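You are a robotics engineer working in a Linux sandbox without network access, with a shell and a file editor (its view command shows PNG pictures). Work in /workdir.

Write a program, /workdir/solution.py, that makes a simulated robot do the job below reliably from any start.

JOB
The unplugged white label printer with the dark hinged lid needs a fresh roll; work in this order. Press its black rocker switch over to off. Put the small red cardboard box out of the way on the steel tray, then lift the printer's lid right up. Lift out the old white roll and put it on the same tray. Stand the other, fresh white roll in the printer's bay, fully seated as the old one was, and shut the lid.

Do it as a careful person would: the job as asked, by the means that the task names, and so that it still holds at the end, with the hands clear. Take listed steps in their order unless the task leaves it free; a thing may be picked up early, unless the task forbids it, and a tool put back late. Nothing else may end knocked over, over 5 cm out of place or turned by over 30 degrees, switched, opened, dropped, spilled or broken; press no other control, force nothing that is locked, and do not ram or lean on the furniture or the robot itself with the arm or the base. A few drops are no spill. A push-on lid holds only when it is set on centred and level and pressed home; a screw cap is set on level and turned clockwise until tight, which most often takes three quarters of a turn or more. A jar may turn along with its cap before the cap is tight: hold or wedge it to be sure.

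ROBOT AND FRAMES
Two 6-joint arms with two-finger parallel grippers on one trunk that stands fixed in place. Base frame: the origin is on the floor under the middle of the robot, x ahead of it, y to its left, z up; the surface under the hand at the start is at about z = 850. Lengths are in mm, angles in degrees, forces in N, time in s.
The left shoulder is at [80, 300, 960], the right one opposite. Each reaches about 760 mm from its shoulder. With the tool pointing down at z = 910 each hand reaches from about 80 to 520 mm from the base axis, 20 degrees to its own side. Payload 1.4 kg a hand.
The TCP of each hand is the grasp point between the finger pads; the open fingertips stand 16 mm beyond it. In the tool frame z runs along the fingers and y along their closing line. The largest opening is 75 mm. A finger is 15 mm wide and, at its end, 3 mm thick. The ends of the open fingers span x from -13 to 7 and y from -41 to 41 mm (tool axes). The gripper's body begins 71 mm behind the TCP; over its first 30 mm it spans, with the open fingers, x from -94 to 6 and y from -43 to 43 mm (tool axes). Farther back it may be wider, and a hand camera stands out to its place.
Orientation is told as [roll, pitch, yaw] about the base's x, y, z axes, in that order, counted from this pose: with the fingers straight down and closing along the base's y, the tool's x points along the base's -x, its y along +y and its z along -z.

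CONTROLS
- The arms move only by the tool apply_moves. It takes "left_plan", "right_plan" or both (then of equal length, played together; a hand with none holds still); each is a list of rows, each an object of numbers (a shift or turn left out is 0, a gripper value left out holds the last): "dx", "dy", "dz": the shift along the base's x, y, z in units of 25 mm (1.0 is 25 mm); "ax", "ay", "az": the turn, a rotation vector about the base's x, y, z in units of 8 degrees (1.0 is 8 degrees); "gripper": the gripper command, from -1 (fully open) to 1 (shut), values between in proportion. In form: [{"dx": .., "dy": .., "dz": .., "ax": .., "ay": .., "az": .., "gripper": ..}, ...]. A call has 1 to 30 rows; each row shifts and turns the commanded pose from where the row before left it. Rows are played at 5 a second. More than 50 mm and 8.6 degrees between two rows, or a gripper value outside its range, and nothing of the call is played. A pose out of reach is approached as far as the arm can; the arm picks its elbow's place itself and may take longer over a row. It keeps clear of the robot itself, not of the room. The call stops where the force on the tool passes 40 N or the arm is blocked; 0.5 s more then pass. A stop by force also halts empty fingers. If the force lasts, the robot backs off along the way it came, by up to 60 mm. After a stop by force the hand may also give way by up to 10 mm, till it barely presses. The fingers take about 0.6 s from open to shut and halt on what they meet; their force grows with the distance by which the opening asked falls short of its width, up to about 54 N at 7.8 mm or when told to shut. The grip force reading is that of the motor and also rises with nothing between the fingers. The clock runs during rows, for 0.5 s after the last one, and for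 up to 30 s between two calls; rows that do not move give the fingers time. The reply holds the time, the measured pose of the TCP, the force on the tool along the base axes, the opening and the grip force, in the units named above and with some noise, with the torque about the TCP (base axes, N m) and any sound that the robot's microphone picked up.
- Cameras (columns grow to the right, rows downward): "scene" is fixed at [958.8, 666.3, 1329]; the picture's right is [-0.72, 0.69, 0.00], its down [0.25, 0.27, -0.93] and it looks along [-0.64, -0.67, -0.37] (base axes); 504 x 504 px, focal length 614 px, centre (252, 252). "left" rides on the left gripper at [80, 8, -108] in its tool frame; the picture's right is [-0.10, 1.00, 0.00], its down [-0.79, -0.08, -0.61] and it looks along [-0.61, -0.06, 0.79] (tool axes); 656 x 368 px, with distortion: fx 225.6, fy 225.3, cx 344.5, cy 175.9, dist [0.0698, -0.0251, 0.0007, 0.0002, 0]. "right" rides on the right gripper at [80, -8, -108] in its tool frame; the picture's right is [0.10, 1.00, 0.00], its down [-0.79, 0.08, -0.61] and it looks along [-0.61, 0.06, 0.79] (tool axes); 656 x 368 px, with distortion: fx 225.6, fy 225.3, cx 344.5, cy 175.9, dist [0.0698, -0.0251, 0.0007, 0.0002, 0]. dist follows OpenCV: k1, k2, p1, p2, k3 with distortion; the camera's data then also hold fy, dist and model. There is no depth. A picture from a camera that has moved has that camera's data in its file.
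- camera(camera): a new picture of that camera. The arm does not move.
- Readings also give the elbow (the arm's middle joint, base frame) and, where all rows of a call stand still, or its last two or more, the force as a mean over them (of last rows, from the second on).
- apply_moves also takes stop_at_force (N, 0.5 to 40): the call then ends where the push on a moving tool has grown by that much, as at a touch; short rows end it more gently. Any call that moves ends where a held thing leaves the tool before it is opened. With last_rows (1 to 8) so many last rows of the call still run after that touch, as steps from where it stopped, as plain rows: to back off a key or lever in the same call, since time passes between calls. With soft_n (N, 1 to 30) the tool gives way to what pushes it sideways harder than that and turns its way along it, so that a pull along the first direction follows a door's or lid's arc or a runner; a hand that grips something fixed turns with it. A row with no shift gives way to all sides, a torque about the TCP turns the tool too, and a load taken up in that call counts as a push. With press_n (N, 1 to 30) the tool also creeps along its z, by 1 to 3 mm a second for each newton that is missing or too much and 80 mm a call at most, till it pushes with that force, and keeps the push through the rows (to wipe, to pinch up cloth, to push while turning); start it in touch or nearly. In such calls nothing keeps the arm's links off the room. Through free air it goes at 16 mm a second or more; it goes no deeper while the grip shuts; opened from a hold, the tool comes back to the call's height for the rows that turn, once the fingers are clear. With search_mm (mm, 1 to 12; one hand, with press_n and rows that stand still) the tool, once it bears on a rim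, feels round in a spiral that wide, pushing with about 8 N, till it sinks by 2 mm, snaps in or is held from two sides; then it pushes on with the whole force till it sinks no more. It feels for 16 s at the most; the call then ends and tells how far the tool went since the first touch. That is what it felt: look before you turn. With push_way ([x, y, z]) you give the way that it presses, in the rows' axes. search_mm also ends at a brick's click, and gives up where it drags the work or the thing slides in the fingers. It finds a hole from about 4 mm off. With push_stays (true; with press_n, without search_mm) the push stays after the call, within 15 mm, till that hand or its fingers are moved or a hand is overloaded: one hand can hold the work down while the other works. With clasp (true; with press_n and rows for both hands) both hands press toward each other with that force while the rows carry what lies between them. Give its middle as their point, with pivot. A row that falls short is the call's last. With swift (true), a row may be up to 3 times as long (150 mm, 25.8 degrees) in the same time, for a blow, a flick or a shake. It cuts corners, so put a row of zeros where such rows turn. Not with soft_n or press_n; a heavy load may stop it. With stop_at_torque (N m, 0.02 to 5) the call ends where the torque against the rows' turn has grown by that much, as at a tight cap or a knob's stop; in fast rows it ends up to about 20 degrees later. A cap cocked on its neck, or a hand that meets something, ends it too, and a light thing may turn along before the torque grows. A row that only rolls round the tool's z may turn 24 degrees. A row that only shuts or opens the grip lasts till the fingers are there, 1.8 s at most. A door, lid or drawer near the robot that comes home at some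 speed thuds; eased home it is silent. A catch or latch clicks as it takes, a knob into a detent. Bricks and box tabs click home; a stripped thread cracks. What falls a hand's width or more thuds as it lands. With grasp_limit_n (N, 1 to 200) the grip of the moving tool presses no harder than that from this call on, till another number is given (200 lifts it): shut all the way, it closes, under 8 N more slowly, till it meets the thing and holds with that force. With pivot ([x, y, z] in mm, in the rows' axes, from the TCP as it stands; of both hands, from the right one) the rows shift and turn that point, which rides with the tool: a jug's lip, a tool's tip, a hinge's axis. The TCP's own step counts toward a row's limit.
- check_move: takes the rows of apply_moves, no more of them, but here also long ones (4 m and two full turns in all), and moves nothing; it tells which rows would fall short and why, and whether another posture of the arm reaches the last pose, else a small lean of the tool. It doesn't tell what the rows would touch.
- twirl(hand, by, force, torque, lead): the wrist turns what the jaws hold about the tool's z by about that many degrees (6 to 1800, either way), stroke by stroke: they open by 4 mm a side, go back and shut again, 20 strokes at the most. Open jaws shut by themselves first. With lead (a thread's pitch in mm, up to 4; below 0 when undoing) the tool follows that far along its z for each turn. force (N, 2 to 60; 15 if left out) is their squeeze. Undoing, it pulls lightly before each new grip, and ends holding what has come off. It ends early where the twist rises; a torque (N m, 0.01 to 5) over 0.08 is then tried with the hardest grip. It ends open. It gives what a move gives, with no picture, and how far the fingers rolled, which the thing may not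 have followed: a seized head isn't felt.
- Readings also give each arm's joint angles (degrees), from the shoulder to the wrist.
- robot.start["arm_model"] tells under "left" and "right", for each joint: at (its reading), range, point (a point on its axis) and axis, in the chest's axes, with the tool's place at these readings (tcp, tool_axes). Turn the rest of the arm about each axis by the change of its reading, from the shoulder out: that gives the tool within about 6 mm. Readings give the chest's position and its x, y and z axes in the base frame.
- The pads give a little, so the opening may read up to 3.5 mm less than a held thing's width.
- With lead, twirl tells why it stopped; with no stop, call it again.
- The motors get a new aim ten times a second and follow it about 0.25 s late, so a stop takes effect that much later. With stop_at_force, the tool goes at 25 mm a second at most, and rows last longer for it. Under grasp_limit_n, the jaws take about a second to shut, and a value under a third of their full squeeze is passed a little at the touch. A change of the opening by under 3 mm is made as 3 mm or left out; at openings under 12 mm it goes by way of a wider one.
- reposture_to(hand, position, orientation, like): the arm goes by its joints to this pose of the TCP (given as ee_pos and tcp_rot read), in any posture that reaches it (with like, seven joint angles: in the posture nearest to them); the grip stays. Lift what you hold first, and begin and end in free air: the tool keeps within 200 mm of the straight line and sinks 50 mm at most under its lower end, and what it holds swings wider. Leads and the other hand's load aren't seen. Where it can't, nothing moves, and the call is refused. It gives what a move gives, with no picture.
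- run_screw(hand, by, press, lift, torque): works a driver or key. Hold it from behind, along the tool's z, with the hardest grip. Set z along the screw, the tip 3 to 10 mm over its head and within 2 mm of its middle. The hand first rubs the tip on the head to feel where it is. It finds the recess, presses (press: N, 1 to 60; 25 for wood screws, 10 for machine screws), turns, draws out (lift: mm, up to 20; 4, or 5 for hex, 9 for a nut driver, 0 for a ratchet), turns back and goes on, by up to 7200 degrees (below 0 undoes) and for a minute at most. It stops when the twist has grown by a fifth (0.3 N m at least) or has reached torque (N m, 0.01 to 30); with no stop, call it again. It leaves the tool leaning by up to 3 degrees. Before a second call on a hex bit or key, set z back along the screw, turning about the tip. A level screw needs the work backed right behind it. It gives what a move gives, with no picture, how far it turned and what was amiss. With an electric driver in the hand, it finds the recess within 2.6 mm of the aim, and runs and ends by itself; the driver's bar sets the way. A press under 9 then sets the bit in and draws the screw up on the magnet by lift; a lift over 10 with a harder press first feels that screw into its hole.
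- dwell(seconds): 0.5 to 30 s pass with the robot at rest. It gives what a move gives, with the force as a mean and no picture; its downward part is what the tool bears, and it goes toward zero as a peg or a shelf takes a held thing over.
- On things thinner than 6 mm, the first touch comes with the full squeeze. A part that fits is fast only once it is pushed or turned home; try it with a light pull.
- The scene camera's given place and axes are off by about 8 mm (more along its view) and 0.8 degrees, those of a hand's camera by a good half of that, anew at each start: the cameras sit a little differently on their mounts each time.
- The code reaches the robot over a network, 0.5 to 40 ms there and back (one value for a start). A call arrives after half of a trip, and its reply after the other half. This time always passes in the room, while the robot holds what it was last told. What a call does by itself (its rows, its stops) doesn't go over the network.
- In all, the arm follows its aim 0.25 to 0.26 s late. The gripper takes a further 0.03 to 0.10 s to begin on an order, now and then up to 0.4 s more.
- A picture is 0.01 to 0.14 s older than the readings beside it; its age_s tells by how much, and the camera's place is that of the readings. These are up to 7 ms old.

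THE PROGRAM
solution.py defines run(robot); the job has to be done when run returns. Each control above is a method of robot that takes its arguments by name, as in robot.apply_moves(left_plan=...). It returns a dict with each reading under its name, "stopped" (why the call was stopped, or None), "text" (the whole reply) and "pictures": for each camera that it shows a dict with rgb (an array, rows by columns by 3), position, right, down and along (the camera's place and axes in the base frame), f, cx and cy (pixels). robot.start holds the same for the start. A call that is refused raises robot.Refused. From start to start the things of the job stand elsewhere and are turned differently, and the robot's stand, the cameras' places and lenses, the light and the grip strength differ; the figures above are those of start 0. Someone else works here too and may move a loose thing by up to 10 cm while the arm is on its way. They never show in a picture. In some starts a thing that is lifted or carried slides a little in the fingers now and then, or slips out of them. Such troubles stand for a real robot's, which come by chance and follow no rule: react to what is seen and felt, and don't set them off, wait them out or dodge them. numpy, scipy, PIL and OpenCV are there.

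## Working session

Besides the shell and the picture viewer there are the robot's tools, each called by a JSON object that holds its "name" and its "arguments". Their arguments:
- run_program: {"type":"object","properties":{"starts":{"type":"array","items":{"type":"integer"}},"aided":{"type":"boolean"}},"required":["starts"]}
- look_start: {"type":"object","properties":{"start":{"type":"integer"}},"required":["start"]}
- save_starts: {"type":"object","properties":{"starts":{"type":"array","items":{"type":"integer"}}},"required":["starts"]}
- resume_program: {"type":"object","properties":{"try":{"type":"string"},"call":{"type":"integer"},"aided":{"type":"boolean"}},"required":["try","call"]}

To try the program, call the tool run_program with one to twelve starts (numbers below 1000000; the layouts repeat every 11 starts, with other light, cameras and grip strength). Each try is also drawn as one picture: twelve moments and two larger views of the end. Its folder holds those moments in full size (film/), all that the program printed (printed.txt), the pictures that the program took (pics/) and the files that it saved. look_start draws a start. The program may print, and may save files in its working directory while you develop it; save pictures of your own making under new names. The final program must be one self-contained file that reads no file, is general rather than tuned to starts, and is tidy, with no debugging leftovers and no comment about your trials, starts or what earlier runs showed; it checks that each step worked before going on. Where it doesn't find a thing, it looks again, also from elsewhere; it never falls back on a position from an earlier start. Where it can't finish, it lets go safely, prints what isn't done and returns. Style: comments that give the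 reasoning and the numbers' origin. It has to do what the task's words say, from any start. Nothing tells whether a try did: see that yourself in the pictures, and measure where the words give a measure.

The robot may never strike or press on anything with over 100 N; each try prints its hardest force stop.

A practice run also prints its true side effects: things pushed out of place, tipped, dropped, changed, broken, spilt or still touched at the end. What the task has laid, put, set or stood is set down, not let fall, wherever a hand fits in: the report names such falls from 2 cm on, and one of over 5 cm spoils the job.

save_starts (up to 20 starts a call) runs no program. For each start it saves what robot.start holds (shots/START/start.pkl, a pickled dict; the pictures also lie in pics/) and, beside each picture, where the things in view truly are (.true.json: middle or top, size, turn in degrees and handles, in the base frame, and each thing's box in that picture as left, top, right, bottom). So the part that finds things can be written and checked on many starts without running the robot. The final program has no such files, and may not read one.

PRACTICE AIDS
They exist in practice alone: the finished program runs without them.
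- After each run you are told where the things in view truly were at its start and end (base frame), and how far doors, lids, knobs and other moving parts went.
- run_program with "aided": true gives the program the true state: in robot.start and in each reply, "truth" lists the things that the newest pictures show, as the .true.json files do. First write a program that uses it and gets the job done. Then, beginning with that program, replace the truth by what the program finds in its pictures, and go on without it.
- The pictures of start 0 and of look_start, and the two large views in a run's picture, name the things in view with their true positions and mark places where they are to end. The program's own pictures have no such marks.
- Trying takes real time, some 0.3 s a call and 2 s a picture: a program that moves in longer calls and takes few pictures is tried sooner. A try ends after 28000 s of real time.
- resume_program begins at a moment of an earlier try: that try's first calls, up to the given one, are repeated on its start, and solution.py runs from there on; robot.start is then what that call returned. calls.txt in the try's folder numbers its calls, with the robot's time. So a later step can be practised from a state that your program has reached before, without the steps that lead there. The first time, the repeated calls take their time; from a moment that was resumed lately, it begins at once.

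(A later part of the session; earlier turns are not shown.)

```bash
cd /workdir/dev; cat src/40_arm.py src/50_world.py src/55_find.py
```

```text
# ---------------------------------------------------------------------------
# The arms.
# ---------------------------------------------------------------------------
# Link lengths as robot.start["arm_model"] gives them: the first axis, the
# shoulder 20 mm out from it, upper arm, forearm (cranked by 13.76 degrees),
# the wrist's link and the TCP as seen from the wrist's middle.
ROOT, SHOULDER, UPPER, FORE, CRANK, WRIST = np.array([60, 300, 960.0]), 20.0, 264.0, 252.25, 13.76, 74.18
TCP = np.array([44.0, 0, 166.1])
LOWEST, HIGHEST = np.array([-148, -88, 2, -88, 2, -118]), np.array([173, 118, 175, 88, 178, 118])
DOWN = np.diag([-1.0, 1, -1])


class Trouble(Exception):
    """A step cannot be finished."""


def aimed(heading, tilt, roll=0.0):
    """The tool's axes when it leans from straight down toward a heading."""
    return turn(Z * heading) @ turn(-Y * tilt) @ DOWN @ turn(Z * roll)


def forward(side, q):
    steps = ((ROOT * (1, side, 1), -side * q[0] * Z), (SHOULDER * X, q[1] * Y), (UPPER * Z, (q[2] - CRANK) * Y),
             (FORE * Z, (q[3] + CRANK) * Y), (WRIST * Z, -side * (q[4] - 90) * X), (0 * Z, -side * q[5] * Z))
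    T = np.eye(4)
    for (offset, _), rot in zip(steps, turn([vec for _, vec in steps])):
        T = T @ pose(rot, offset)
    return T @ shift(TCP)


def inverse(side, T):
    """Joint angles for poses (elbow up), and by how many mm each is in reach."""
    x, z = T[..., :3, 0], T[..., :3, 2]
    wrist = T[..., :3, 3] - T[..., :3, :3] @ TCP - ROOT * (1, side, 1)
    heading = np.arctan2(wrist[..., 1], wrist[..., 0])
    out = np.stack([np.cos(heading), np.sin(heading), 0 * heading], -1)
    lean = np.arcsin(np.clip((z * np.cross(Z, out)).sum(-1), -1, 1))
    pitch = np.arctan2((z * out).sum(-1), z[..., 2]) % (2 * np.pi)
    far = norm(wrist[..., :2], axis=-1) - SHOULDER - WRIST * np.sin(pitch)
    high = wrist[..., 2] - WRIST * np.cos(pitch)
    span = np.hypot(far, high)
    bend = np.arccos(np.clip((span ** 2 - UPPER ** 2 - FORE ** 2) / (2 * UPPER * FORE), -1, 1))
    lift = np.arctan2(far, high) - np.arctan2(FORE * np.sin(bend), UPPER + FORE * np.cos(bend))
    elbow = bend + np.radians(CRANK)
    unrolled = out * np.cos(pitch)[..., None] - Z * np.sin(pitch)[..., None]
    roll = np.arctan2((np.cross(unrolled, x) * z).sum(-1), (unrolled * x).sum(-1))
    q = np.stack([-side * heading, lift, elbow, pitch - lift - elbow, np.pi / 2 + side * lean, -side * roll], -1)
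    return np.degrees(q), UPPER + FORE - span


class Arm:
    """One arm, steered by its true pose.

    Each joint sticks until its aim leads it by about `band` degrees, and its
    load shifts that by `bias`. The lead is added to every aim, and both
    figures are learnt from how far the joint stops short in free air.
    `error` (six joint offsets, a turn and a shift of the stand) leads from the
    readings to the true pose; World keeps it up to date."""

    BACKLASH = 0.14   # the first joint's link trails its motor by this many degrees

    def __init__(self, robot, name):
        self.robot, self.name, self.side = robot, name, 1 if name == "left" else -1
        self.error = np.zeros(12)
        self.motors, self.slack, self.travelled = None, 0.0, 0.0
        self.read(robot.start)
        self.sent, self.way = forward(self.side, self.q), np.zeros(6)
        self.bias, self.band = np.zeros(6), np.array([0.36, 0.57, 0.58, 0.45, 0.35, 0.3])
        self.doubt = np.tile(np.diag([0.5, 0.12]) ** 2, (6, 1, 1))
        self.mount = np.eye(4)              # the camera in the tool's frame
        self.load, self.hold = None, None   # the thing in the hand, and the tool in that thing's frame
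        # It looks over the bench from home, and leaves the other arm the whole of it from aside.
        self.home = pose(aimed(0, 15), (350, 300 * self.side, 1030))
        self.aside = about(Z * 45 * self.side, ROOT * (1, self.side, 1)) @ self.home

    def read(self, reply):
        motors = np.delete(reply[self.name + "_joint angles"], 2)   # the third reading is a dummy
        if self.motors is not None:
            self.slack = np.clip(self.slack + self.motors[0] - motors[0], -self.BACKLASH, self.BACKLASH)
            self.travelled += norm(motors - self.motors)
        self.motors, self.q = motors, motors + self.slack * np.eye(6)[0]
        self.width = reply[self.name + "_gripper_width"]
        self.force = np.array(reply[self.name + "_contact_force"])
        self.reply = reply

    def stand(self, error):
        return shift(error[9:]) @ about(error[6:9], ROOT * (1, self.side, 1))

    def pose_at(self, q, error=None):
        error = self.error if error is None else error
        return self.stand(error) @ forward(self.side, q + error[:6])

    @property
    def pose(self):
        return self.pose_at(self.q)

    def joints(self, poses):
        return inverse(self.side, inv(self.stand(self.error)) @ poses)[0] - self.error[:6]

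    def ease(self, poses):
        """1 for poses well within reach and joint ranges, below 0 for those
        too near the limits for the aim to lead (8 mm, 3 degrees). A twisted
        wrist costs a little."""
        q, spare = inverse(self.side, inv(self.stand(self.error)) @ poses)
        play = np.minimum(q - self.error[:6] - LOWEST, HIGHEST - q + self.error[:6]).min(-1)
        twist = abs(q[..., 4] - 90) + abs(q[..., 5]) / 2
        return np.minimum(np.minimum((spare - 8) / 25, (play - 3) / 10), 1) * (1 - twist / 1000)

    def send(self, rows, **options):
        """Plays rows; tells whether they ran to their end."""
        for first in range(0, len(rows), 30):
            self.read(self.robot.apply_moves(**{self.name + "_plan": rows[first:first + 30]}, **options))
            if self.reply["stopped"] or "out of reach" in self.reply["text"]:
                self.sent, self.way = forward(self.side, self.q), np.zeros(6)
                self.doubt[:, 0, 0] += 0.7 ** 2
                return False
        return True

    def play(self, path, width=None, free=True, **options):
        """Runs through joint angles, one row each."""
        rows, last = [], self.q
        for q in path:
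            self.way = np.clip(self.way + (q - last) / 0.04, -1, 1)
            aim = forward(self.side, q + self.bias + self.band * self.way)
            d, w = gap(self.sent, aim)
            parts = int(max(norm(d) / 48, norm(w) / 8.4)) + 1   # a row's limits
            row = dict(zip(("dx", "dy", "dz", "ax", "ay", "az"), map(float, np.r_[d / 25, w / 8] / parts)))
            rows += [row if width is None else {**row, "gripper": float(1 - 2 * width / OPEN)}] * parts
            self.sent, last = aim, q
        start = self.q
        done = self.send(rows + [{"dx": 0.0}], **options)
        if done and free and abs(last - self.q).max() < 4:   # more than that is not friction
            self.learn(last - self.q, abs(last - start))
        return done

    def learn(self, short, moved):
        """A Kalman step for the bias and band of each joint that was driven."""
        self.doubt[:, 0, 0] += 0.05 ** 2 + 0.03 ** 2 * moved
        for j in np.flatnonzero(abs(self.way) == 1):
            h = np.array([1, self.way[j]])
            gain = self.doubt[j] @ h / (h @ self.doubt[j] @ h + 0.07 ** 2)
            self.bias[j] = np.clip(self.bias[j] + gain[0] * short[j], -3, 3)
            self.band[j] = np.clip(self.band[j] + gain[1] * short[j], 0.1, 1.1)
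            self.doubt[j] -= np.outer(gain, h @ self.doubt[j])

    def line(self, goal, step=12.0, **options):
        """Goes straight to a pose, `step` mm a row at most."""
        start = self.pose
        d, w = gap(start, goal)
        path = [blend(start, goal, t) for t in pacing(max(norm(d), 4 * norm(w)), step)]
        return self.play(self.joints(np.array(path)), **options)

    def settle(self, goal, within=1.2):
        """Takes out what is left of the way to a pose in free air."""
        for _ in range(6):
            if norm(gap(self.pose, goal)[0]) < within:
                break
            self.line(goal, 6)
        return norm(gap(self.pose, goal)[0])

    def relax(self):
        """Takes the lead off the aim, so that the hand neither presses nor creeps."""
        self.way[:] = 0
        self.play([self.q], free=False)

    def lower(self, goal):
        """Steps down till the hand stays behind its aim, as it does on meeting
        something (1 mm is about 1 N), and tells how far over the goal that was."""
        for height in (18, 10, 5, 2, -1, -4, -7, -10, -13, -16, -19):
            moved = self.line(shift(height * Z) @ goal, 5, free=False)
            above = at(self.pose)[2] - at(goal)[2]
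            if not moved or above - height > 2.5 + np.clip(above, 0, 6):
                break
        self.relax()
        return above

    def grip(self, width, **options):
        return self.send([{"gripper": float(1 - 2 * width / OPEN)}], **options)


def pacing(length, step):
    """Shares of a way for rows that start and end gently."""
    rows = int(np.ceil(length / step * np.pi / 2)) or 1
    return (1 - np.cos(np.pi * np.arange(1, rows + 1) / rows)) / 2


# ---------------------------------------------------------------------------
# The world: where the printer is and where the cameras truly are.
# ---------------------------------------------------------------------------
def guesses(views, shape, poses, motions, blur):
    """Each pose after the motion that suits it best, the best poses first."""
    found = []
    for T in poses:
        lines = outlines(views, shape, T, 6)
        if lines:
            scores = sum(line.scores(motions, blur) * min(1, 0.5 + line.share) for line in lines)
            found.append((scores.max(), motions[scores.argmax()] @ T))
    return [T for _, T in sorted(found, key=lambda pair: -pair[0])]


def search(view, shape, poses, motions, blur, sigma, best=2, prior=None):
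    """Fits a shape from the best few guesses and returns the best fit, or None."""
    fits = [Fit([view], shape, T, sigma, prior=prior) for T in guesses([view], shape, poses, motions, blur)[:best]]
    return max(fits, key=lambda fit: fit.match, default=None)


def slides(reach, step, axes=(X, Y)):
    span = np.arange(-reach, reach + 0.1, step)
    return np.array([shift(d) for d in grid(span, span) @ np.array(axes)])


def balance(view):
    """Gains for R, G and B that take out a camera's cast, which is up to a
    tenth. They give the bench, the greenest large thing in view, its usual colour."""
    spots = grid(range(450, 651, 10), range(-500, 501, 10), (BENCH,))
    colours = view.colours(spots[view.sees(spots)]) + 1
    colours = colours[np.argsort(colours[:, 0] / colours[:, 1])[:len(colours) // 3]]
    return np.clip((1, 0.97, 0.49) / np.median(colours / colours[:, :1], 0), 0.8, 1.25)


class World:
    """A Kalman filter over the printer's place (x, y, yaw), the scene camera's
    error and both arms' errors. Every picture that shows the printer tells
    where its camera is relative to it, and so where the fingers are."""

    # How far an arm's joints (degrees) and stand (degrees, mm) may be off.
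    ARM_DOUBT = np.array([0.7, 1.3, 1.3, 1.9, 1.5, 2.2, 0.3, 0.8, 0.3, 5, 3, 2.5])

    def __init__(self, robot, arms, things):
        self.robot, self.arms = robot, arms
        self.state = np.zeros(33)
        self.slots = {"scene": slice(3, 9), "left": slice(9, 21), "right": slice(21, 33)}
        self.cov = np.diag(np.r_[30, 30, 10, [0.8] * 3, [8] * 3, self.ARM_DOUBT, self.ARM_DOUBT] ** 2)
        self.known, self.lid, self.tray, self.things, self.balances = False, 0.0, None, things, {}
        for arm in arms:
            arm.error = self.state[self.slots[arm.name]]
            self.find_mount(arm, View(robot.start["pictures"][arm.name]))

    def find_mount(self, arm, view):
        """The camera may sit a centimetre off its given place on the hand; the
        outline of the open fingers in its picture tells where it is."""
        view.pose = inv(forward(arm.side, arm.motors)) @ view.given
        shape, span = gripper(min(arm.width, OPEN)), np.arange(-13.5, 14, 1.5)
        shifts = np.array([shift(d) for d in grid(span, span, span)])
        rough = shifts[Outline(view, shape, np.eye(4)).scores(shifts, 2).argmax()]
        fit = Fit([view], shape, rough, [0.3] * 3 + [4] * 3, at(view.pose), np.eye(4))
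        arm.mount = inv(fit.pose) @ view.pose if fit.match > 0.6 else view.pose

    def printer_at(self, state):
        return level((state[0], state[1], BENCH), state[2])

    @property
    def printer(self):
        return self.printer_at(self.state)

    def ground(self, points):
        """The height at which a thing rests with its middle over each point."""
        x, y, _ = at(inv(self.printer), points).T
        heights = np.where((abs(x) < 62) & (abs(y) < 107), np.interp(y, (-105, -48.4), (20.6, DECK)), 0)
        if self.tray is not None:
            heights[inside(self.tray, points, TRAY_HALF)] = TRAY_FLOOR
        tops = [(52, LID_TOP)] if self.lid < 10 else [(40, BAY_RIM), (24, BAY[2])]
        for half, height in tops:
            heights[inside(self.printer @ shift(BAY), points, half)] = height
        return BENCH + heights

    def loose(self, but=None):
        """The loose things as obstacles, where they were last seen or put."""
        return [part for thing in self.things if thing is not but and not thing.lost and thing.pose is not None
                for part in plain(thing.shape[:1], thing.pose)]

    def fixed(self):
        return plain([BODY, HEAD, WELL, PRINT_KEY, SWITCH, CORD], self.printer) if self.known else []

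    def screens(self):
        """What may hide a loose thing."""
        printer = plain(self.printer_shape(), self.printer) if self.known else []
        return printer + ([] if self.tray is None else plain(TRAY_WALLS, self.tray))

    def obstacles(self, but=None):
        return self.screens() + (plain([CORD], self.printer) if self.known else []) + self.loose(but)

    def look(self, arm=None):
        """A new picture from a hand's camera or the scene's, with its true pose."""
        name = arm.name if arm else "scene"
        view, slot = View(self.robot.camera(camera=name)["pictures"][name]), self.slots[name]
        if arm:
            # The errors drift with the posture: 0.15 degrees over 50 of travel.
            self.cov[slot, slot] += np.diag(np.r_[[0.15] * 6, [0] * 3, [0.4] * 3] ** 2) * (arm.travelled / 50 + 0.05)
            arm.travelled, view.pose = 0.0, arm.mount
            view.cover(gripper(arm.width))
            if arm.load:
                arm.load.pose = arm.pose @ inv(arm.hold)
            view.place = lambda state, q=arm.q: arm.pose_at(q, state[slot]) @ arm.mount
        else:
            view.place = lambda state: shift(state[slot][3:]) @ about(state[slot][:3], at(view.given)) @ view.given
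        view.pose = view.place(self.state)
        if name not in self.balances:
            self.balances[name] = balance(view)
        view.rgb *= self.balances[name]
        view.others = self.loose()
        view.anchored = (self.known and self.register(view)) or (self.find_printer(view) and self.register(view))
        view.sway = 2.0 if view.anchored else 5.0   # how far off, in mm, the camera's height may be
        view.others = []
        return view

    def printer_shape(self):
        return PRINTER + plain(LID, swung(self.lid))

    def register(self, view):
        """Updates the filter from the printer's outline in a picture."""
        P, eye, shape = self.printer, at(view.pose), self.printer_shape()
        slopes = np.zeros((6, len(self.state)))
        for i, nudge in enumerate(np.eye(len(self.state)) * 0.01):
            motion = view.pose @ inv(view.place(self.state + nudge)) @ self.printer_at(self.state + nudge) @ inv(P)
            slopes[:, i] = np.r_[rotvec(motion[:3, :3]), at(motion, eye) - eye] / 0.01
        spread = slopes @ self.cov @ slopes.T + np.diag([0.05] * 3 + [0.3] * 3) ** 2
        line = Outline(view, shape, P, 7)
        if len(line.points) < 15:
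            return False
        reach = np.clip(3 * np.sqrt(np.diag(spread)[:3].max()), 1.5, 8)
        span = np.linspace(-reach, reach, 15)
        turns = np.array([about(w, eye) for w in grid(span, span, span[::2]) @ view.pose[:3, :3].T])
        fits = [Fit([view], shape, T, spread, eye, P) for T in (P, turns[line.scores(turns, 2.5).argmax()] @ P)]
        fit = max(fits, key=lambda fit: fit.match)
        if fit.match < 0.65 or fit.count < 30 or fit.moved @ inv(spread) @ fit.moved > 60:
            return False
        gain = self.cov @ slopes.T @ inv(spread)
        self.state += gain @ fit.moved
        self.cov -= gain @ (spread - inv(fit.info + inv(spread))) @ gain.T
        view.pose, self.known = view.place(self.state), True
        return True

    def find_printer(self, view):
        """Looks for the printer anywhere in a picture, by its blue print head."""
        red, green, blue = view.rgb.transpose(2, 0, 1)
        head, fits = HEAD.corners.mean(0), []
        for blob in view.blobs((blue > 1.1 * red + 4) & (blue > 0.92 * green) & (blue > 30), 12)[:4]:
            spot = view.on_level([blob.mean(0)], BENCH + head[2])[0]
            if 250 < spot[0] < 800 and abs(spot[1]) < 550:
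                poses = [level(spot, yaw) @ shift(-head) for yaw in range(0, 360, 10)]
                fits.append(search(view, self.printer_shape(), poses, slides(24, 4), 3, [2.5, 2.5, 8, 15, 15, 8], 3))
        fit = max(filter(None, fits), key=lambda fit: fit.match * min(fit.count, 90), default=None)
        if fit is None or fit.match < 0.72 or fit.count < 70:
            return False
        self.state[:3] = *at(fit.pose)[:2], yaw_of(fit.pose)
        self.cov[:3], self.cov[:, :3] = 0, 0
        self.cov[:3, :3] = np.diag([25, 25, 6.0]) ** 2
        return True


# ---------------------------------------------------------------------------
# Finding the loose things and the state of the printer's parts.
# Colours are told by their ratios, which the light changes little: green over
# red is about 0.3 on the box, 0.6 on a roll's core, 0.75 on the steel tray,
# 0.85 on white and 0.97 on the bench.
# ---------------------------------------------------------------------------
def ratios(rgb):
    return rgb[..., 1] / (rgb[..., 0] + 1), rgb[..., 2] / (rgb[..., 0] + 1)


def is_red(rgb):
    return (ratios(rgb)[0] < 0.47) & (rgb[..., 0] > 45)


def is_brown(rgb):
    green, blue = ratios(rgb)
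    return (green > 0.48) & (green < 0.71) & (blue < 0.34) & (rgb[..., 0] > 45)


def ring(radius, z, n=12):
    angles = np.arange(n) * 2 * np.pi / n
    return np.c_[radius * np.cos(angles), radius * np.sin(angles), np.full(n, z)]


def resting_spots(world, view, pixel, rise):
    """Where a pixel's ray runs `rise` mm over a surface that a thing can rest on."""
    heights = BENCH + np.array([0, TRAY_FLOOR, DECK, BAY[2], LID_TOP])
    spots = np.array([view.on_level([pixel], height + rise)[0] - Z * rise for height in heights])
    return spots[(abs(world.ground(spots) - heights) < 0.5) & inside(shift(550 * X), spots, (250, 650))]


def overlap(view, solid, pixels):
    """Intersection over union of a solid's visible silhouette and the hull of some pixels."""
    masks = np.zeros((2, *view.open.shape), np.uint8)
    for mask, points in zip(masks, (np.rint(view.project(solid.corners)), pixels)):
        cv2.fillConvexPoly(mask, cv2.convexHull(points.astype(np.int32)), 1)
    masks &= view.open
    return masks.all(0).sum() / masks.any(0).sum()


def best_of(fits):
    """The best fit as a list, which is empty if there is none."""
    return sorted(filter(None, fits), key=lambda fit: -fit.match)[:1]


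def see_boxes(world, view):
    """Fits of the box on the red patches of a picture."""
    mask = cv2.morphologyEx(is_red(view.rgb).astype(np.uint8), cv2.MORPH_CLOSE, np.ones((5, 5)))
    found = []
    for blob in view.blobs(mask, 40)[:6]:
        hull, fits = cv2.convexHull(blob)[:, 0], []
        rays = view.rays(hull)
        for spot in resting_spots(world, view, hull.mean(0), 9):
            # The box is 35 to 80 mm across, whichever way it is seen.
            if 28 < norm(rays[:, None] - rays, axis=-1).max() * norm(spot - at(view.pose)) < 130:
                poses = [level(spot, yaw) for yaw in range(0, 180, 10)]
                fits.append(search(view, BOX, poses, slides(24, 3), 2, [1, 1, 8, 8, 8, view.sway], 3))
        found += best_of(fit for fit in fits if fit and fit.match > 0.68 and fit.count > 14 and fit.share > 0.5
                         and overlap(view, BOX[0].moved(fit.pose), hull) > (0.55 if fit.match > 0.85 else 0.72))
    return found


def see_rolls(world, view):
    """Fits of a roll on the brown patches that have a core's size and a white ring."""
    found = []
    for blob in view.blobs(is_brown(view.rgb), 12)[:40]:
        fits = []
        for spot in resting_spots(world, view, blob.mean(0), ROLL_HEIGHT):
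            T = level(spot)
            # What seems to stand on the lid is the old roll, seen through it.
            if not spot[2] < min(BENCH + LID_TOP - 5, at(view.pose)[2] - ROLL_HEIGHT) or overlap(view, ROLL[1].moved(T), blob) < 0.5:
                continue
            around = at(T, ring(20, ROLL_HEIGHT))
            around = view.colours(around[view.sees(around)])
            core = view.rgb[blob[:, 1], blob[:, 0]].mean(0)
            if len(around) >= 4 and (around[:, 2] > 1.5 * core[2]).mean() > 0.7:
                fits.append(search(view, ROLL, [T], slides(9, 1.5), 1.5, [1, 1, 1, 6, 6, view.sway]))
        found += best_of(fit for fit in fits if fit and fit.match > 0.45 and fit.count > 12)
    return found


def patches(views, spots, tint):
    """How much each spot stands out in a tint from what lies 40 mm round it;
    that is beyond the box and a roll, however they lie."""
    def tone(view, radius):
        pixels = view.project(spots[:, None] + ring(radius, 0, 16)[:, :2] @ crosswise(spots - at(view.pose)))
        return map_coordinates(view.channel(tint, 1.5), [pixels[..., 1], pixels[..., 0]], order=1, mode="nearest")

    scores = []
    for view in views:
        middle = np.mean([tone(view, radius) for radius in (4, 9, 14)], (0, 2))
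        scores.append((np.clip((middle[:, None] - tone(view, 40)) / 4, -0.3, 1).mean(1) - 0.3) * view.sees(spots))
    return np.mean(scores, 0)


def see_fallen(world, views, thing):
    """The pose of a thing that may lie any way up and on anything, or None. One
    picture allows many such poses, so each is fitted to several at once."""
    last, shape = at(world.printer if thing.pose is None else thing.pose), thing.shape
    for view in views:
        view.others = world.screens() + world.loose()
    # Where it seems to stand as usual, less evidence is asked for.
    starts = [(fit.pose, 1, 0) for view in views for fit in thing.see(world, view)]
    spots = grid(range(320, 780, 9), range(-600, 601, 9), thing.middle[2] + np.array([4, 24, 44]))
    scores = -spots[:, 2] / 400
    spots[:, 2] += world.ground(spots)
    scores += patches(views, spots, shape[0].tint) - norm(spots - last, axis=1) / 1000
    span = np.arange(-15, 16, 5)
    motions = np.array([shift(d) for d in grid(span, span, span)])
    for other in world.loose():
        scores[other.depth(spots) < 20] = -np.inf
    for _ in range(3):
        spot = spots[scores.argmax()]
        scores[norm(spots - spot, axis=1) < 30] = -np.inf
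        poses = [T @ thing.leaning(*lean) for lean in thing.tumbles for T in turns(spot, 20)]
        starts += [(T, 12, 40) for T in guesses(views, shape, poses, motions, 2)[:6]]
    best = (0, None)
    for T, lean, asked in starts:
        T = Fit(views, shape, T, [lean, lean, 12, 15, 15, 10], at(T, thing.middle), reaches=(7, 5, 4, 3, 2, 2)).pose
        if all(other.depth(at(T, thing.middle)) > 0 for other in world.loose()):
            # Each picture may be off a little. Seven tenths or more of a true outline are found.
            fits = [Fit([view], shape, T, [1, 1, 1, 1.5, 1.5, 1.5], reaches=(3, 2)) for view in views]
            evidence = sum(fit.count - fit.missed for fit in fits) - asked - norm(at(T) - last) / 6
            best = max(best, (evidence, T), key=lambda pair: pair[0])
    return best[1]


def free_spots(world, views, near):
    """The few spots, near a point and the robot, that have 55 mm of bare bench all round."""
    spots = grid(range(390, 541, 15), range(-480, 481, 60), (BENCH,))
    points = (spots[:, None] + np.vstack([ring(55, 0, 16), ring(30, 0, 8), 0 * Z])).reshape(-1, 3)
    votes = sum(view.sees(points) * np.sign(ratios(view.colours(points))[0] - 0.9) for view in views)
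    spots = spots[(votes > 0).reshape(len(spots), -1).all(1)]
    spots = spots[np.unique(spots[:, 1], return_index=True)[1]]
    return spots[np.argsort(norm(spots - near, axis=1))[:5]]


def see_rocker(world, view):
    """The rocker's angle, +7 when on and -7 when off, or None if it cannot be told.

    Its O and I lie 12 mm apart; seen from the side, the one that stands
    higher seems shifted across the rocker."""
    F, across = world.printer @ PANEL, []
    eye = at(inv(F), at(view.pose)) - ROCKER
    for up in (-6, 6):
        patch = ROCKER + grid(np.arange(-4.5, 4.6, 0.5), np.arange(-4, 4.1, 0.5) + up, (0,))
        light = view.colours(at(F, patch))[:, 0]
        if not view.sees(at(F, patch)).all() or np.ptp(light) < 30 or abs(eye[0]) < 0.4 * eye[2]:
            return None
        weight = np.maximum(light - (light.min() + light.max()) / 2, 0)
        across.append(weight @ patch[:, 0] / weight.sum())
    return np.degrees((across[0] - across[1]) * eye[2] / eye[0] / 12)


def see_tray(world, views):
    """The tray's best score (up to 2) and pose.

    The pictures are laid onto the plane of its rim. There the tray is a
    rectangle that is not green, with green bench round it."""
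    cell, xs, ys = 4, np.arange(240, 860, 4), np.arange(-700, 700, 4)
    spots, votes = grid(xs, ys, (BENCH + TRAY_RIM,)), 0
    for view in views:
        view.others = plain(world.printer_shape() + [CORD], world.printer) + world.loose()
        votes = votes + view.sees(spots) * np.clip((0.87 - ratios(view.colours(spots))[0]) / 0.05, -1, 1)
        view.others = []
    votes = np.clip(votes, -1, 1).reshape(len(xs), len(ys)).astype(np.float32)
    span = np.arange(-180, 181, cell)
    best = (-np.inf, None)
    for yaw in range(0, 180, 3):
        beyond = (abs(at(inv(level((0, 0, 0), yaw)), grid(span, span, (0,)))[:, :2]) - TRAY_HALF).max(1)
        floor, rim, bench = beyond < -16, (beyond < 0) & (beyond >= -16), (beyond >= 0) & (beyond < 16)
        kernel = 0.5 * floor / floor.sum() + 0.5 * rim / rim.sum() - bench / bench.sum()
        scores = cv2.filter2D(votes, -1, kernel.reshape(len(span), -1).astype(np.float32), borderType=cv2.BORDER_CONSTANT)
        scores[(xs < 380) | (xs > 700)] = -2
        i, j = np.unravel_index(scores.argmax(), scores.shape)
        best = max(best, (scores[i, j], level((xs[i], ys[j], BENCH), yaw)), key=lambda pair: pair[0])
    return best


def tray_stays(world, view):
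    """Whether a picture shows no bench within the tray's rim. Up to 7 of these
    points look green when it is in place, 17 or more when it is 40 mm off."""
    points = at(world.tray, grid(range(-75, 76, 10), range(-115, 116, 10), (TRAY_RIM,)))
    view.others = plain(world.printer_shape(), world.printer) + world.loose()
    green, view.others = ratios(view.colours(points[view.sees(points)]))[0] > 0.9, []
    return green.sum() < 15


def see_lid(world, view):
    """The lid's angle whose outline lies best on a picture's edges, and that score."""
    view.others, eye = plain(PRINTER, world.printer) + world.loose(), at(view.pose)
    dark = plain([WELL, HEAD], world.printer)

    def score(angle, blur):
        line = Outline(view, LID, world.printer @ swung(angle))
        if not len(line.points):
            return 0
        # The smoky lid darkens what is light, but has no edge against the printer's dark parts.
        behind = eye + 2000 * view.rays(line.pixels + 2 * line.normals)
        clear = ~np.any([part.hides(eye, behind) for part in dark], 0)
        return line.scores(np.eye(4)[None], blur, clear)[0] * min(1, clear.sum() / 30) if clear.any() else 0

    rough = max(range(0, 101, 4), key=lambda angle: score(angle, 2.5))
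    angle = max(np.clip(rough + np.arange(-4, 5), -2, LID_OPEN + 4), key=lambda angle: score(angle, 1.2))
    best, view.others = score(angle, 1.2), []
    return float(angle), best
```

```bash
cd /workdir/dev; cat src/58_things.py src/60_plan.py
```

```text
class Thing:
    """A loose thing of the job, and how it is held.

    Upright, it looks the same after a turn by `symmetry`; the fingers then stay
    `foot` over its base. It is raised by `lift` before it moves sideways. It can
    also be held `along` to either side of its middle, and `tumbles` are rough
    leans (about x, then y) for all the ways it can lie. `pose` is where it was
    last seen or put; it is `lost` when it may have come to lie anyhow."""

    NEAR = 130.0   # someone may move it by up to 100 mm
    SPARE = 16.0   # the fingers open by this much beyond its width

    def __init__(self, name, shape, see, symmetry, squeeze, foot, lift, along, tumbles):
        self.name, self.shape, self.see, self.symmetry = name, shape, see, symmetry
        self.squeeze, self.foot, self.lift, self.along, self.tumbles = squeeze, foot, lift, along, tumbles
        self.middle, self.width = shape[0].corners.mean(0), self.across(Y)
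        self.expect(None)

    def across(self, direction):
        return np.ptp(self.shape[0].corners @ direction)

    @property
    def opening(self):
        return min(self.width + self.SPARE, OPEN)

    @property
    def askew(self):
        return self.pose is not None and self.pose[2, 2] < 0.99   # by 8 degrees or more

    def expect(self, T, lost=False):
        self.pose, self.lost, self.blur = T, lost, np.inf

    def found(self, T):
        """Takes the pose in which it has come to lie; a roll's y axis is made level."""
        if self.symmetry < 90:
            y = crosswise(T[:3, 2])[0]
            T = pose(np.c_[np.cross(y, T[:3, 2]), y, T[:3, 2]], at(T))
        self.expect(T)
        if not self.askew:
            self.expect(level(at(T, self.middle) - self.middle, yaw_of(T)))

    def update(self, fit, view):
        """Takes a fit's pose, unless a better picture has told much the same."""
        sight = at(view.pose) - at(fit.pose, 2 * self.middle)
        blur = 0.006 * view.sway * norm(sight) / max(unit(sight)[2], 0.05)   # 0.7 degrees or more, along the bench
        if norm(sight) < 260 or blur < 1.2 * self.blur or norm(at(fit.pose) - at(self.pose)) > blur + self.blur:
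            # Of the turns that look alike, the one nearest to the last is kept.
            last, alike = 0 if self.pose is None else yaw_of(self.pose), self.symmetry
            upright = level(at(fit.pose), last + (yaw_of(fit.pose) - last + alike / 2) % alike - alike / 2)
            self.pose, self.blur = fit.pose if self.askew else upright, blur

    def track(self, view):
        """Its fit near its last place, or None. This also works where it is partly hidden or seen from the side."""
        lean = 3 if self.askew else 1
        fit = search(view, self.shape, [self.pose], slides(12, 1.5, crosswise(at(self.pose) - at(view.pose))), 1.5,
                     [lean, lean, 4, 5, 5, view.sway], prior=self.pose)
        return fit if fit and fit.match > 0.78 and fit.count > 15 else None

    def doubt(self, fit):
        """Below 1 if a fit can be this thing: the farther off, the better it has to match."""
        distance = self.NEAR if self.pose is None else norm(at(fit.pose) - at(self.pose))
        return np.inf if distance > self.NEAR else 1 - fit.match + 0.5 * distance / self.NEAR

    def alike(self, T):
        """The poses in which it is the same as at the upright pose T."""
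        return np.array([T @ level(0 * Z, yaw) for yaw in range(0, 360, self.symmetry)])

    def leaning(self, about_x, about_y):
        """Its pose when it leans like this, with its middle at the origin."""
        return pose(turn(Y * about_y) @ turn(X * about_x)) @ shift(-self.middle)

    def resting(self, *lean):
        T = self.leaning(*lean)
        return shift(-Z * at(T, self.shape[0].corners)[:, 2].min()) @ T

    def grasp(self, tilt):
        """The tool in the upright thing's frame; the pads bear 6 mm beyond the TCP."""
        rot = aimed(0, tilt)
        return pose(rot, (-6 * rot[0, 2], 0, self.foot - tip_corners(rot)[:, 2].min()))

    def grasps(self, line):
        """Tools in its frame that come from above, as it lies, and close along
        a line of its own; and how far each is off its middle."""
        down, tools, off = unit(line * (self.pose[2, :3] @ line) - self.pose[2, :3]), [], []
        slides = (0,) if abs(self.along @ line) > 1 else (-1, 0, 1)
        for sign, tilt, slide, rise in grid((1, -1), range(-60, 61, 8), slides, (0, 6)):
            z, pads = turn(line * tilt) @ down, slide * self.along - rise * down
            tools.append(pose(np.c_[np.cross(sign * line, z), sign * line, z], self.middle + pads - 6 * z))
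            off.append(norm(pads))
        return np.array(tools), np.array(off)


def red_box():
    # Card dents, so it is held lightly.
    return Thing("red box", BOX, see_boxes, symmetry=180, squeeze=15, foot=4, lift=20,
                 along=22 * X, tumbles=grid(range(0, 180, 45), range(0, 90, 27)))


def label_roll(name):
    # The bay is 21 mm deep, so a roll is held by its upper half.
    return Thing(name, ROLL, see_rolls, symmetry=5, squeeze=25, foot=25.5, lift=32,
                 along=10 * Z, tumbles=grid((0,), range(0, 181, 30)))


def notice(world, view):
    """Updates the loose things that a picture shows, and returns them."""
    astray = [arm.load for arm in world.arms] + [thing for thing in world.things if thing.lost]
    view.others = world.screens()
    tracks = {thing: thing.track(view) for thing in world.things if thing.pose is not None}
    seen = {thing: fit for thing, fit in tracks.items() if fit and thing.askew}
    for see in (see_boxes, see_rolls):
        kin = [thing for thing in world.things if thing.see is see]
        # A camera less than 11 degrees over a thing's top cannot tell by itself how far off that is.
        fits = [fit for fit in see(world, view) if unit(at(view.pose) - at(fit.pose, 2 * kin[0].middle))[2] > 0.19]
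        fits += filter(None, map(tracks.get, kin))
        while fits and kin:
            fit, thing = min(itertools.product(fits, kin), key=lambda pair: pair[1].doubt(pair[0]))
            if thing.doubt(fit) > 1:
                break
            fits = [other for other in fits if norm(at(other.pose) - at(fit.pose)) > 45]
            kin.remove(thing)
            if not thing.askew:
                seen[thing] = fit
    view.others, seen = [], {thing: fit for thing, fit in seen.items() if thing not in astray}
    for thing, fit in seen.items():
        thing.update(fit, view)
    return list(seen)


def see_load(arm, view):
    """The fit of the held thing, which may have slid along the pads or swung about their closing line."""
    axes, pads = arm.pose[:3, :3], at(arm.pose, 6 * Z)
    span = np.arange(-12, 13, 2)
    motions = [shift(axes @ (x, 0, z)) @ about(axes[:, 1] * swing, pads) for x, z, swing in grid(span, span, (-16, -8, 0, 8, 16))]
    frame = np.kron(np.eye(2), axes)
    spread = frame @ np.diag([2, 5, 2, 4, 2, 4]) ** 2 @ frame.T
    T = arm.pose @ inv(arm.hold)
    fits = [Fit([view], arm.load.shape, T, spread), search(view, arm.load.shape, [T], np.array(motions), 1.5, spread)]
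    return fits[1] if fits[1] and fits[1].match > fits[0].match + 0.1 else fits[0]


# ---------------------------------------------------------------------------
# Ways through the room.
# ---------------------------------------------------------------------------
HOVER, CLOSE = 55.0, 20.0   # from this far back along its axis the hand takes its aim, and takes it again
CAGE, UNCAGED = 14.0, 28.0  # openings round the lid's 4 mm tab: to lead it with play, and to come and go
OVERSWING = 5.0             # that play and the arm's give make the lid trail the hand by 3 to 4 degrees


def room(poses, points, solids):
    """For each pose, the least clearance (mm) that the points (x, y, z, room
    due) have beyond their due, to the bench and the solids."""
    spots = np.einsum("...ij,mj->...mi", poses[..., :3, :3], points[:, :3]) + poses[..., None, :3, 3]
    clear = spots[..., 2] - BENCH
    for solid in solids:
        clear = np.minimum(clear, solid.depth(spots))
    return (clear - points[:, 3]).min(-1)


def legs(arm, poses, step):
    """Joint angles, one per row, that lead from the present pose through the others."""
    stops, path = [arm.q, *arm.joints(np.array(poses))], []
    for a, b in zip(stops, stops[1:]):
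        d, w = gap(arm.pose_at(a), arm.pose_at(b))
        path += [a + (b - a) * t for t in pacing(max(norm(d), 4 * norm(w), 4 * abs(b - a).max()), step)]
    return path


def travel(arm, goal, points, solids, step=32.0, **options):
    """Goes to a pose by the shortest of some ways (direct, or over points that
    lie higher and nearer to the robot) that keeps clear of the solids."""
    start = arm.pose
    ways = [[]]
    for up, back in grid((0, 25, 50, 90, 140), (0, 40, 90, 150)):
        away = shift(-back, 0, up)
        ways += [[away @ blend(start, goal, t)] for t in (0, 0.5, 1)]
        top = max(at(start)[2], at(goal)[2]) + up
        ways.append([shift(-back, 0, top - at(T)[2]) @ T for T in (start, goal)])

    def cost(way):
        """A load should stay over the bench, whose edge is toward the robot."""
        spots = np.array([at(T) for T in (start, *way, goal)])
        out = spots[[0, -1], 0].min() - spots[:, 0].min() if arm.load else 0
        return norm(np.diff(spots, axis=0), axis=1).sum() + 20 * len(way) + 4 * out

    ways.sort(key=cost)
    # A way should have 14 mm to spare, but near its ends it cannot have more than they have.
    ends, best = room(np.array([start, goal]), points, solids), (-10.0, None)
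    for way in ways:
        if way and arm.ease(np.array(way)).min() < 0:
            continue
        poses = np.array([arm.pose_at(q) for q in legs(arm, [*way, goal], 14)])
        wanted = np.full(len(poses), 14.0)
        for T, clear in zip((start, goal), ends):
            wanted = np.minimum(wanted, clear - 1.5 + 0.15 * norm(poses[:, :3, 3] - at(T), axis=1))
        spare = room(poses, points, solids) - wanted
        best = max(best, ((spare / np.clip(wanted / 14, 0.3, 1)).min(), way), key=lambda pair: pair[0])
        if best[0] >= 0:
            break
    if best[1] is None:
        raise Trouble(f"the {arm.name} hand finds no clear way")
    return arm.play(legs(arm, [*best[1], goal], step), **options)


def merit(arm, stages, points, solids):
    """Rates many runs of tool poses (stage, run, 4, 4) by reach and room:
    about 1 at best, below 0 if one of them falls short by 4 mm or more."""
    ease = arm.ease(stages).min(0)
    clear = np.full(len(ease), -1.0)
    near = np.flatnonzero(ease > -0.5)
    if len(near):
        clear[near] = np.minimum((room(stages[:, near], points, solids).min(0) + 4) / 8, 2)
    return np.minimum(ease, clear) + 0.04 * (ease + clear)


def backed(tools, back):
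    """Tool poses drawn back along their axes. A flat hand also rises over the
    last part, till its camera looks down on the thing by some 16 degrees."""
    drawn = tools @ shift(-back * Z)
    camera = (tools[..., :3, :3] @ (EYE - HOVER * Z))[..., 2]
    drawn[..., 2, 3] += np.maximum(56 - camera, 0) * max(back - CLOSE, 0) / (HOVER - CLOSE)
    return drawn


def vantage(world, arm, hover, width):
    """A pose behind a hover pose, or None. From there the camera, dipped to 10
    degrees or more, has the printer in view and tells the arm's error in much the same posture."""
    ahead = unit(hover[:3, 2] * (1, 1, 0))
    dip = max(np.degrees(np.arcsin((hover[:3, :3] @ GAZE)[2])) + 10, 0)
    dipped = about(np.cross(Z, ahead) * dip, at(hover, EYE)) @ hover
    for nearer, back in grid((0, 30, 60), (75, 110)):
        far = shift(10 * Z - back * ahead - nearer * X) @ dipped
        if merit(arm, far[None, None], hand_points(width), world.obstacles()) > 0.6:
            return far
    return None


def handling(world, arm, thing, tools):
    """The merit of tool poses for taking or leaving a thing."""
    stages = [backed(tools, back) for back in (0, CLOSE, HOVER)] + [shift(thing.lift * Z) @ tools]
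    scores = merit(arm, np.array(stages), hand_points(thing.opening), world.obstacles(thing))
    return np.where(abs(tools[:, 2, 1]) < 0.6, scores, -1.2)   # neither finger may be under the thing


def plan_move(world, thing, places, stop):
    """A plan for an upright thing, or None: an arm, a grasp, and the function
    that gives the poses to set it down in. That is `places`, unless no one grasp
    does it well and it can wait for another at `stop`, a spot on the printer."""
    targets, stops = places(), None if stop is None else world.printer @ turns(stop)
    tilts, sides = np.arange(14, 67, 4), turns(0 * Z, min(thing.symmetry, 90))
    # A grasp with under 5 mm a side to spare is the last resort.
    tight = np.array([thing.across(side[:3, 1]) > OPEN - 10 for side in sides]) * 0.9

    def table(arm, poses):
        return np.array([handling(world, arm, thing, poses @ thing.grasp(tilt)) for tilt in tilts])

    take = {arm: table(arm, thing.pose @ sides) - tight for arm in world.arms}
    leave = {arm: table(arm, targets).max(1) for arm in world.arms}
    options = [(arm, leave[arm], [None] * len(tilts)) for arm in world.arms]
    if stops is not None and max(np.minimum(take[arm].max(1), leave[arm]).max() for arm in world.arms) < 0.3:
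        rest = {arm: table(arm, stops) for arm in world.arms}
        onward = np.max([np.minimum(rest[arm], leave[arm][:, None]).max(0) for arm in world.arms], 0)
        onward = np.max([np.roll(onward, round(yaw / 360 * len(stops))) for yaw in range(0, 360, thing.symmetry)], 0)
        for arm in world.arms:
            via = np.minimum(rest[arm], onward) + 0.05 * (rest[arm] + onward) - 0.4   # a stop is a second risk
            options.append((arm, via.max(1), via.argmax(1)))
    best = (-0.2, None)
    for arm, after, turn_at_stop in options:
        first = take[arm].max(1)
        # A steeper hand sees more and sweeps less of the bench.
        scores = np.minimum(first, after) + 0.05 * (first + after) - 0.01 * np.maximum(tilts - 40, 0)
        i = scores.argmax()
        grasp = sides[take[arm][i].argmax()] @ thing.grasp(tilts[i])
        best = max(best, (scores[i], (arm, grasp, turn_at_stop[i])), key=lambda pair: pair[0])
    if best[1] is None:
        return None
    arm, grasp, i = best[1]
    return arm, grasp, places if i is None else lambda: thing.alike(world.printer @ turns(stop)[i])


def plan_rescue(world, thing, refuges):
    """Such a plan for a thing that lies askew or in a tight place. `refuges` are
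    the functions to choose from, each with what speaks against it."""
    takes = []
    for line in [Z] + [turn(Z * angle) @ Y for angle in range(0, 180, np.clip(thing.symmetry, 30, 90))]:
        if abs(thing.pose[2, :3] @ line) < 0.6:
            thing.width, (tools, off) = thing.across(line), thing.grasps(line)
            for arm in world.arms:
                scores = handling(world, arm, thing, thing.pose @ tools) - off / 200 - 0.9 * (thing.width > OPEN - 10)
                takes += [(score, arm, tool) for score, tool in zip(scores, tools) if score > -0.5]
    takes.sort(key=lambda take: -take[0])
    best = (-np.inf, None)
    for places, against in refuges:
        targets = places()
        for take, arm, tool in takes:
            if min(take, 0.8) - against <= best[0]:
                break
            thing.width = thing.across(tool[:3, 1])
            leave = handling(world, arm, thing, targets @ tool).max(initial=-1)
            if leave > 0:
                best = max(best, (min(take, leave, 0.8) - against, (arm, tool, places)), key=lambda pair: pair[0])
    return best[1]


def plan_press(world):
    """The arm and the tool's pose, in the panel's frame, at which the lowest
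    corner of the shut fingers touches the O end of the rocker."""
    F, tools = world.printer @ PANEL, []
    for heading, tilt, roll in grid(range(-90, 91, 10), range(15, 61, 5), range(-60, 61, 15)):
        rot = F[:3, :3].T @ aimed(heading, tilt, roll)
        corners = tip_corners(rot)
        weight = np.exp(-corners[:, 2])
        touch = np.r_[weight @ corners[:, :2] / weight.sum(), corners[:, 2].min()]
        tools.append(pose(rot, ROCKER + (0, 7.5, 1) - touch))
    tools = np.array(tools)
    tools = tools[tools[:, 2, 2] < -np.cos(np.radians(50))]   # flatter than that, the fingers would skid
    stages = np.array([F @ shift(height * Z) @ tools for height in (6, 35, 65)])
    # The rocker's state shows only to a camera that looks across it.
    eyes = tools[:, :3, 3] + tools[:, :3, :3] @ EYE + 65 * Z - ROCKER
    bonus = -0.5 * tools[:, 2, 2] + 0.5 * np.minimum(abs(eyes[:, 0]) / eyes[:, 2], 0.7)
    scores = np.array([merit(arm, stages, hand_points(0), world.obstacles()) for arm in world.arms])
    which, i = np.unravel_index((np.minimum(scores, 0.7) + 0.1 * scores + bonus).argmax(), scores.shape)
    if scores[which, i] < 0:
        raise Trouble("no hand reaches the switch")
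    return world.arms[which], tools[i]


def plan_cage(world):
    """The arm and the tool's pose, in the lid's frame, that has one finger over
    the lid's tab and one under it and can follow the lid's whole arc."""
    tools = []
    for heading, tilt, roll in grid(range(0, 181, 5), (70, 75, 80, 85, 90), (90, -90)):
        rot = aimed(heading, tilt, roll)
        tip = tip_corners(rot, CAGE)
        # The tips end 4.5 mm short of the hood and 6 mm short of the tab's middle.
        x, y = -tip[:, 0].mean() - 6 * rot[0, 2], HOOD.corners[:, 1].min() - 4.5 - tip[:, 1].max()
        tools.append(pose(rot, (x, y, TAB.corners[:, 2].mean() + 0.5 - 6 * rot[2, 2])))
    tools, P, around = np.array(tools), world.printer, world.fixed() + world.loose()
    scores = []
    for arm in world.arms:
        arc = np.array([P @ swung(angle) @ tools for angle in np.linspace(-OVERSWING, LID_OPEN + OVERSWING, 7)])
        score = merit(arm, arc, hand_points(CAGE), around)
        for lid in (P, P @ swung(LID_OPEN)):
            stages = np.array([lid @ tools @ shift(-back * Z) for back in (0, HOVER / 2, HOVER)])
            score = np.minimum(score, merit(arm, stages, hand_points(UNCAGED), around + plain([HOOD], lid)))
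        # Fingers that come more from the front have more of the tab between them.
        scores.append(score + 0.3 * tools[:, 1, 2])
    which, i = np.unravel_index(np.argmax(scores), np.shape(scores))
    if scores[which][i] < 0:
        raise Trouble("no hand can follow the lid")
    return world.arms[which], tools[i]
```

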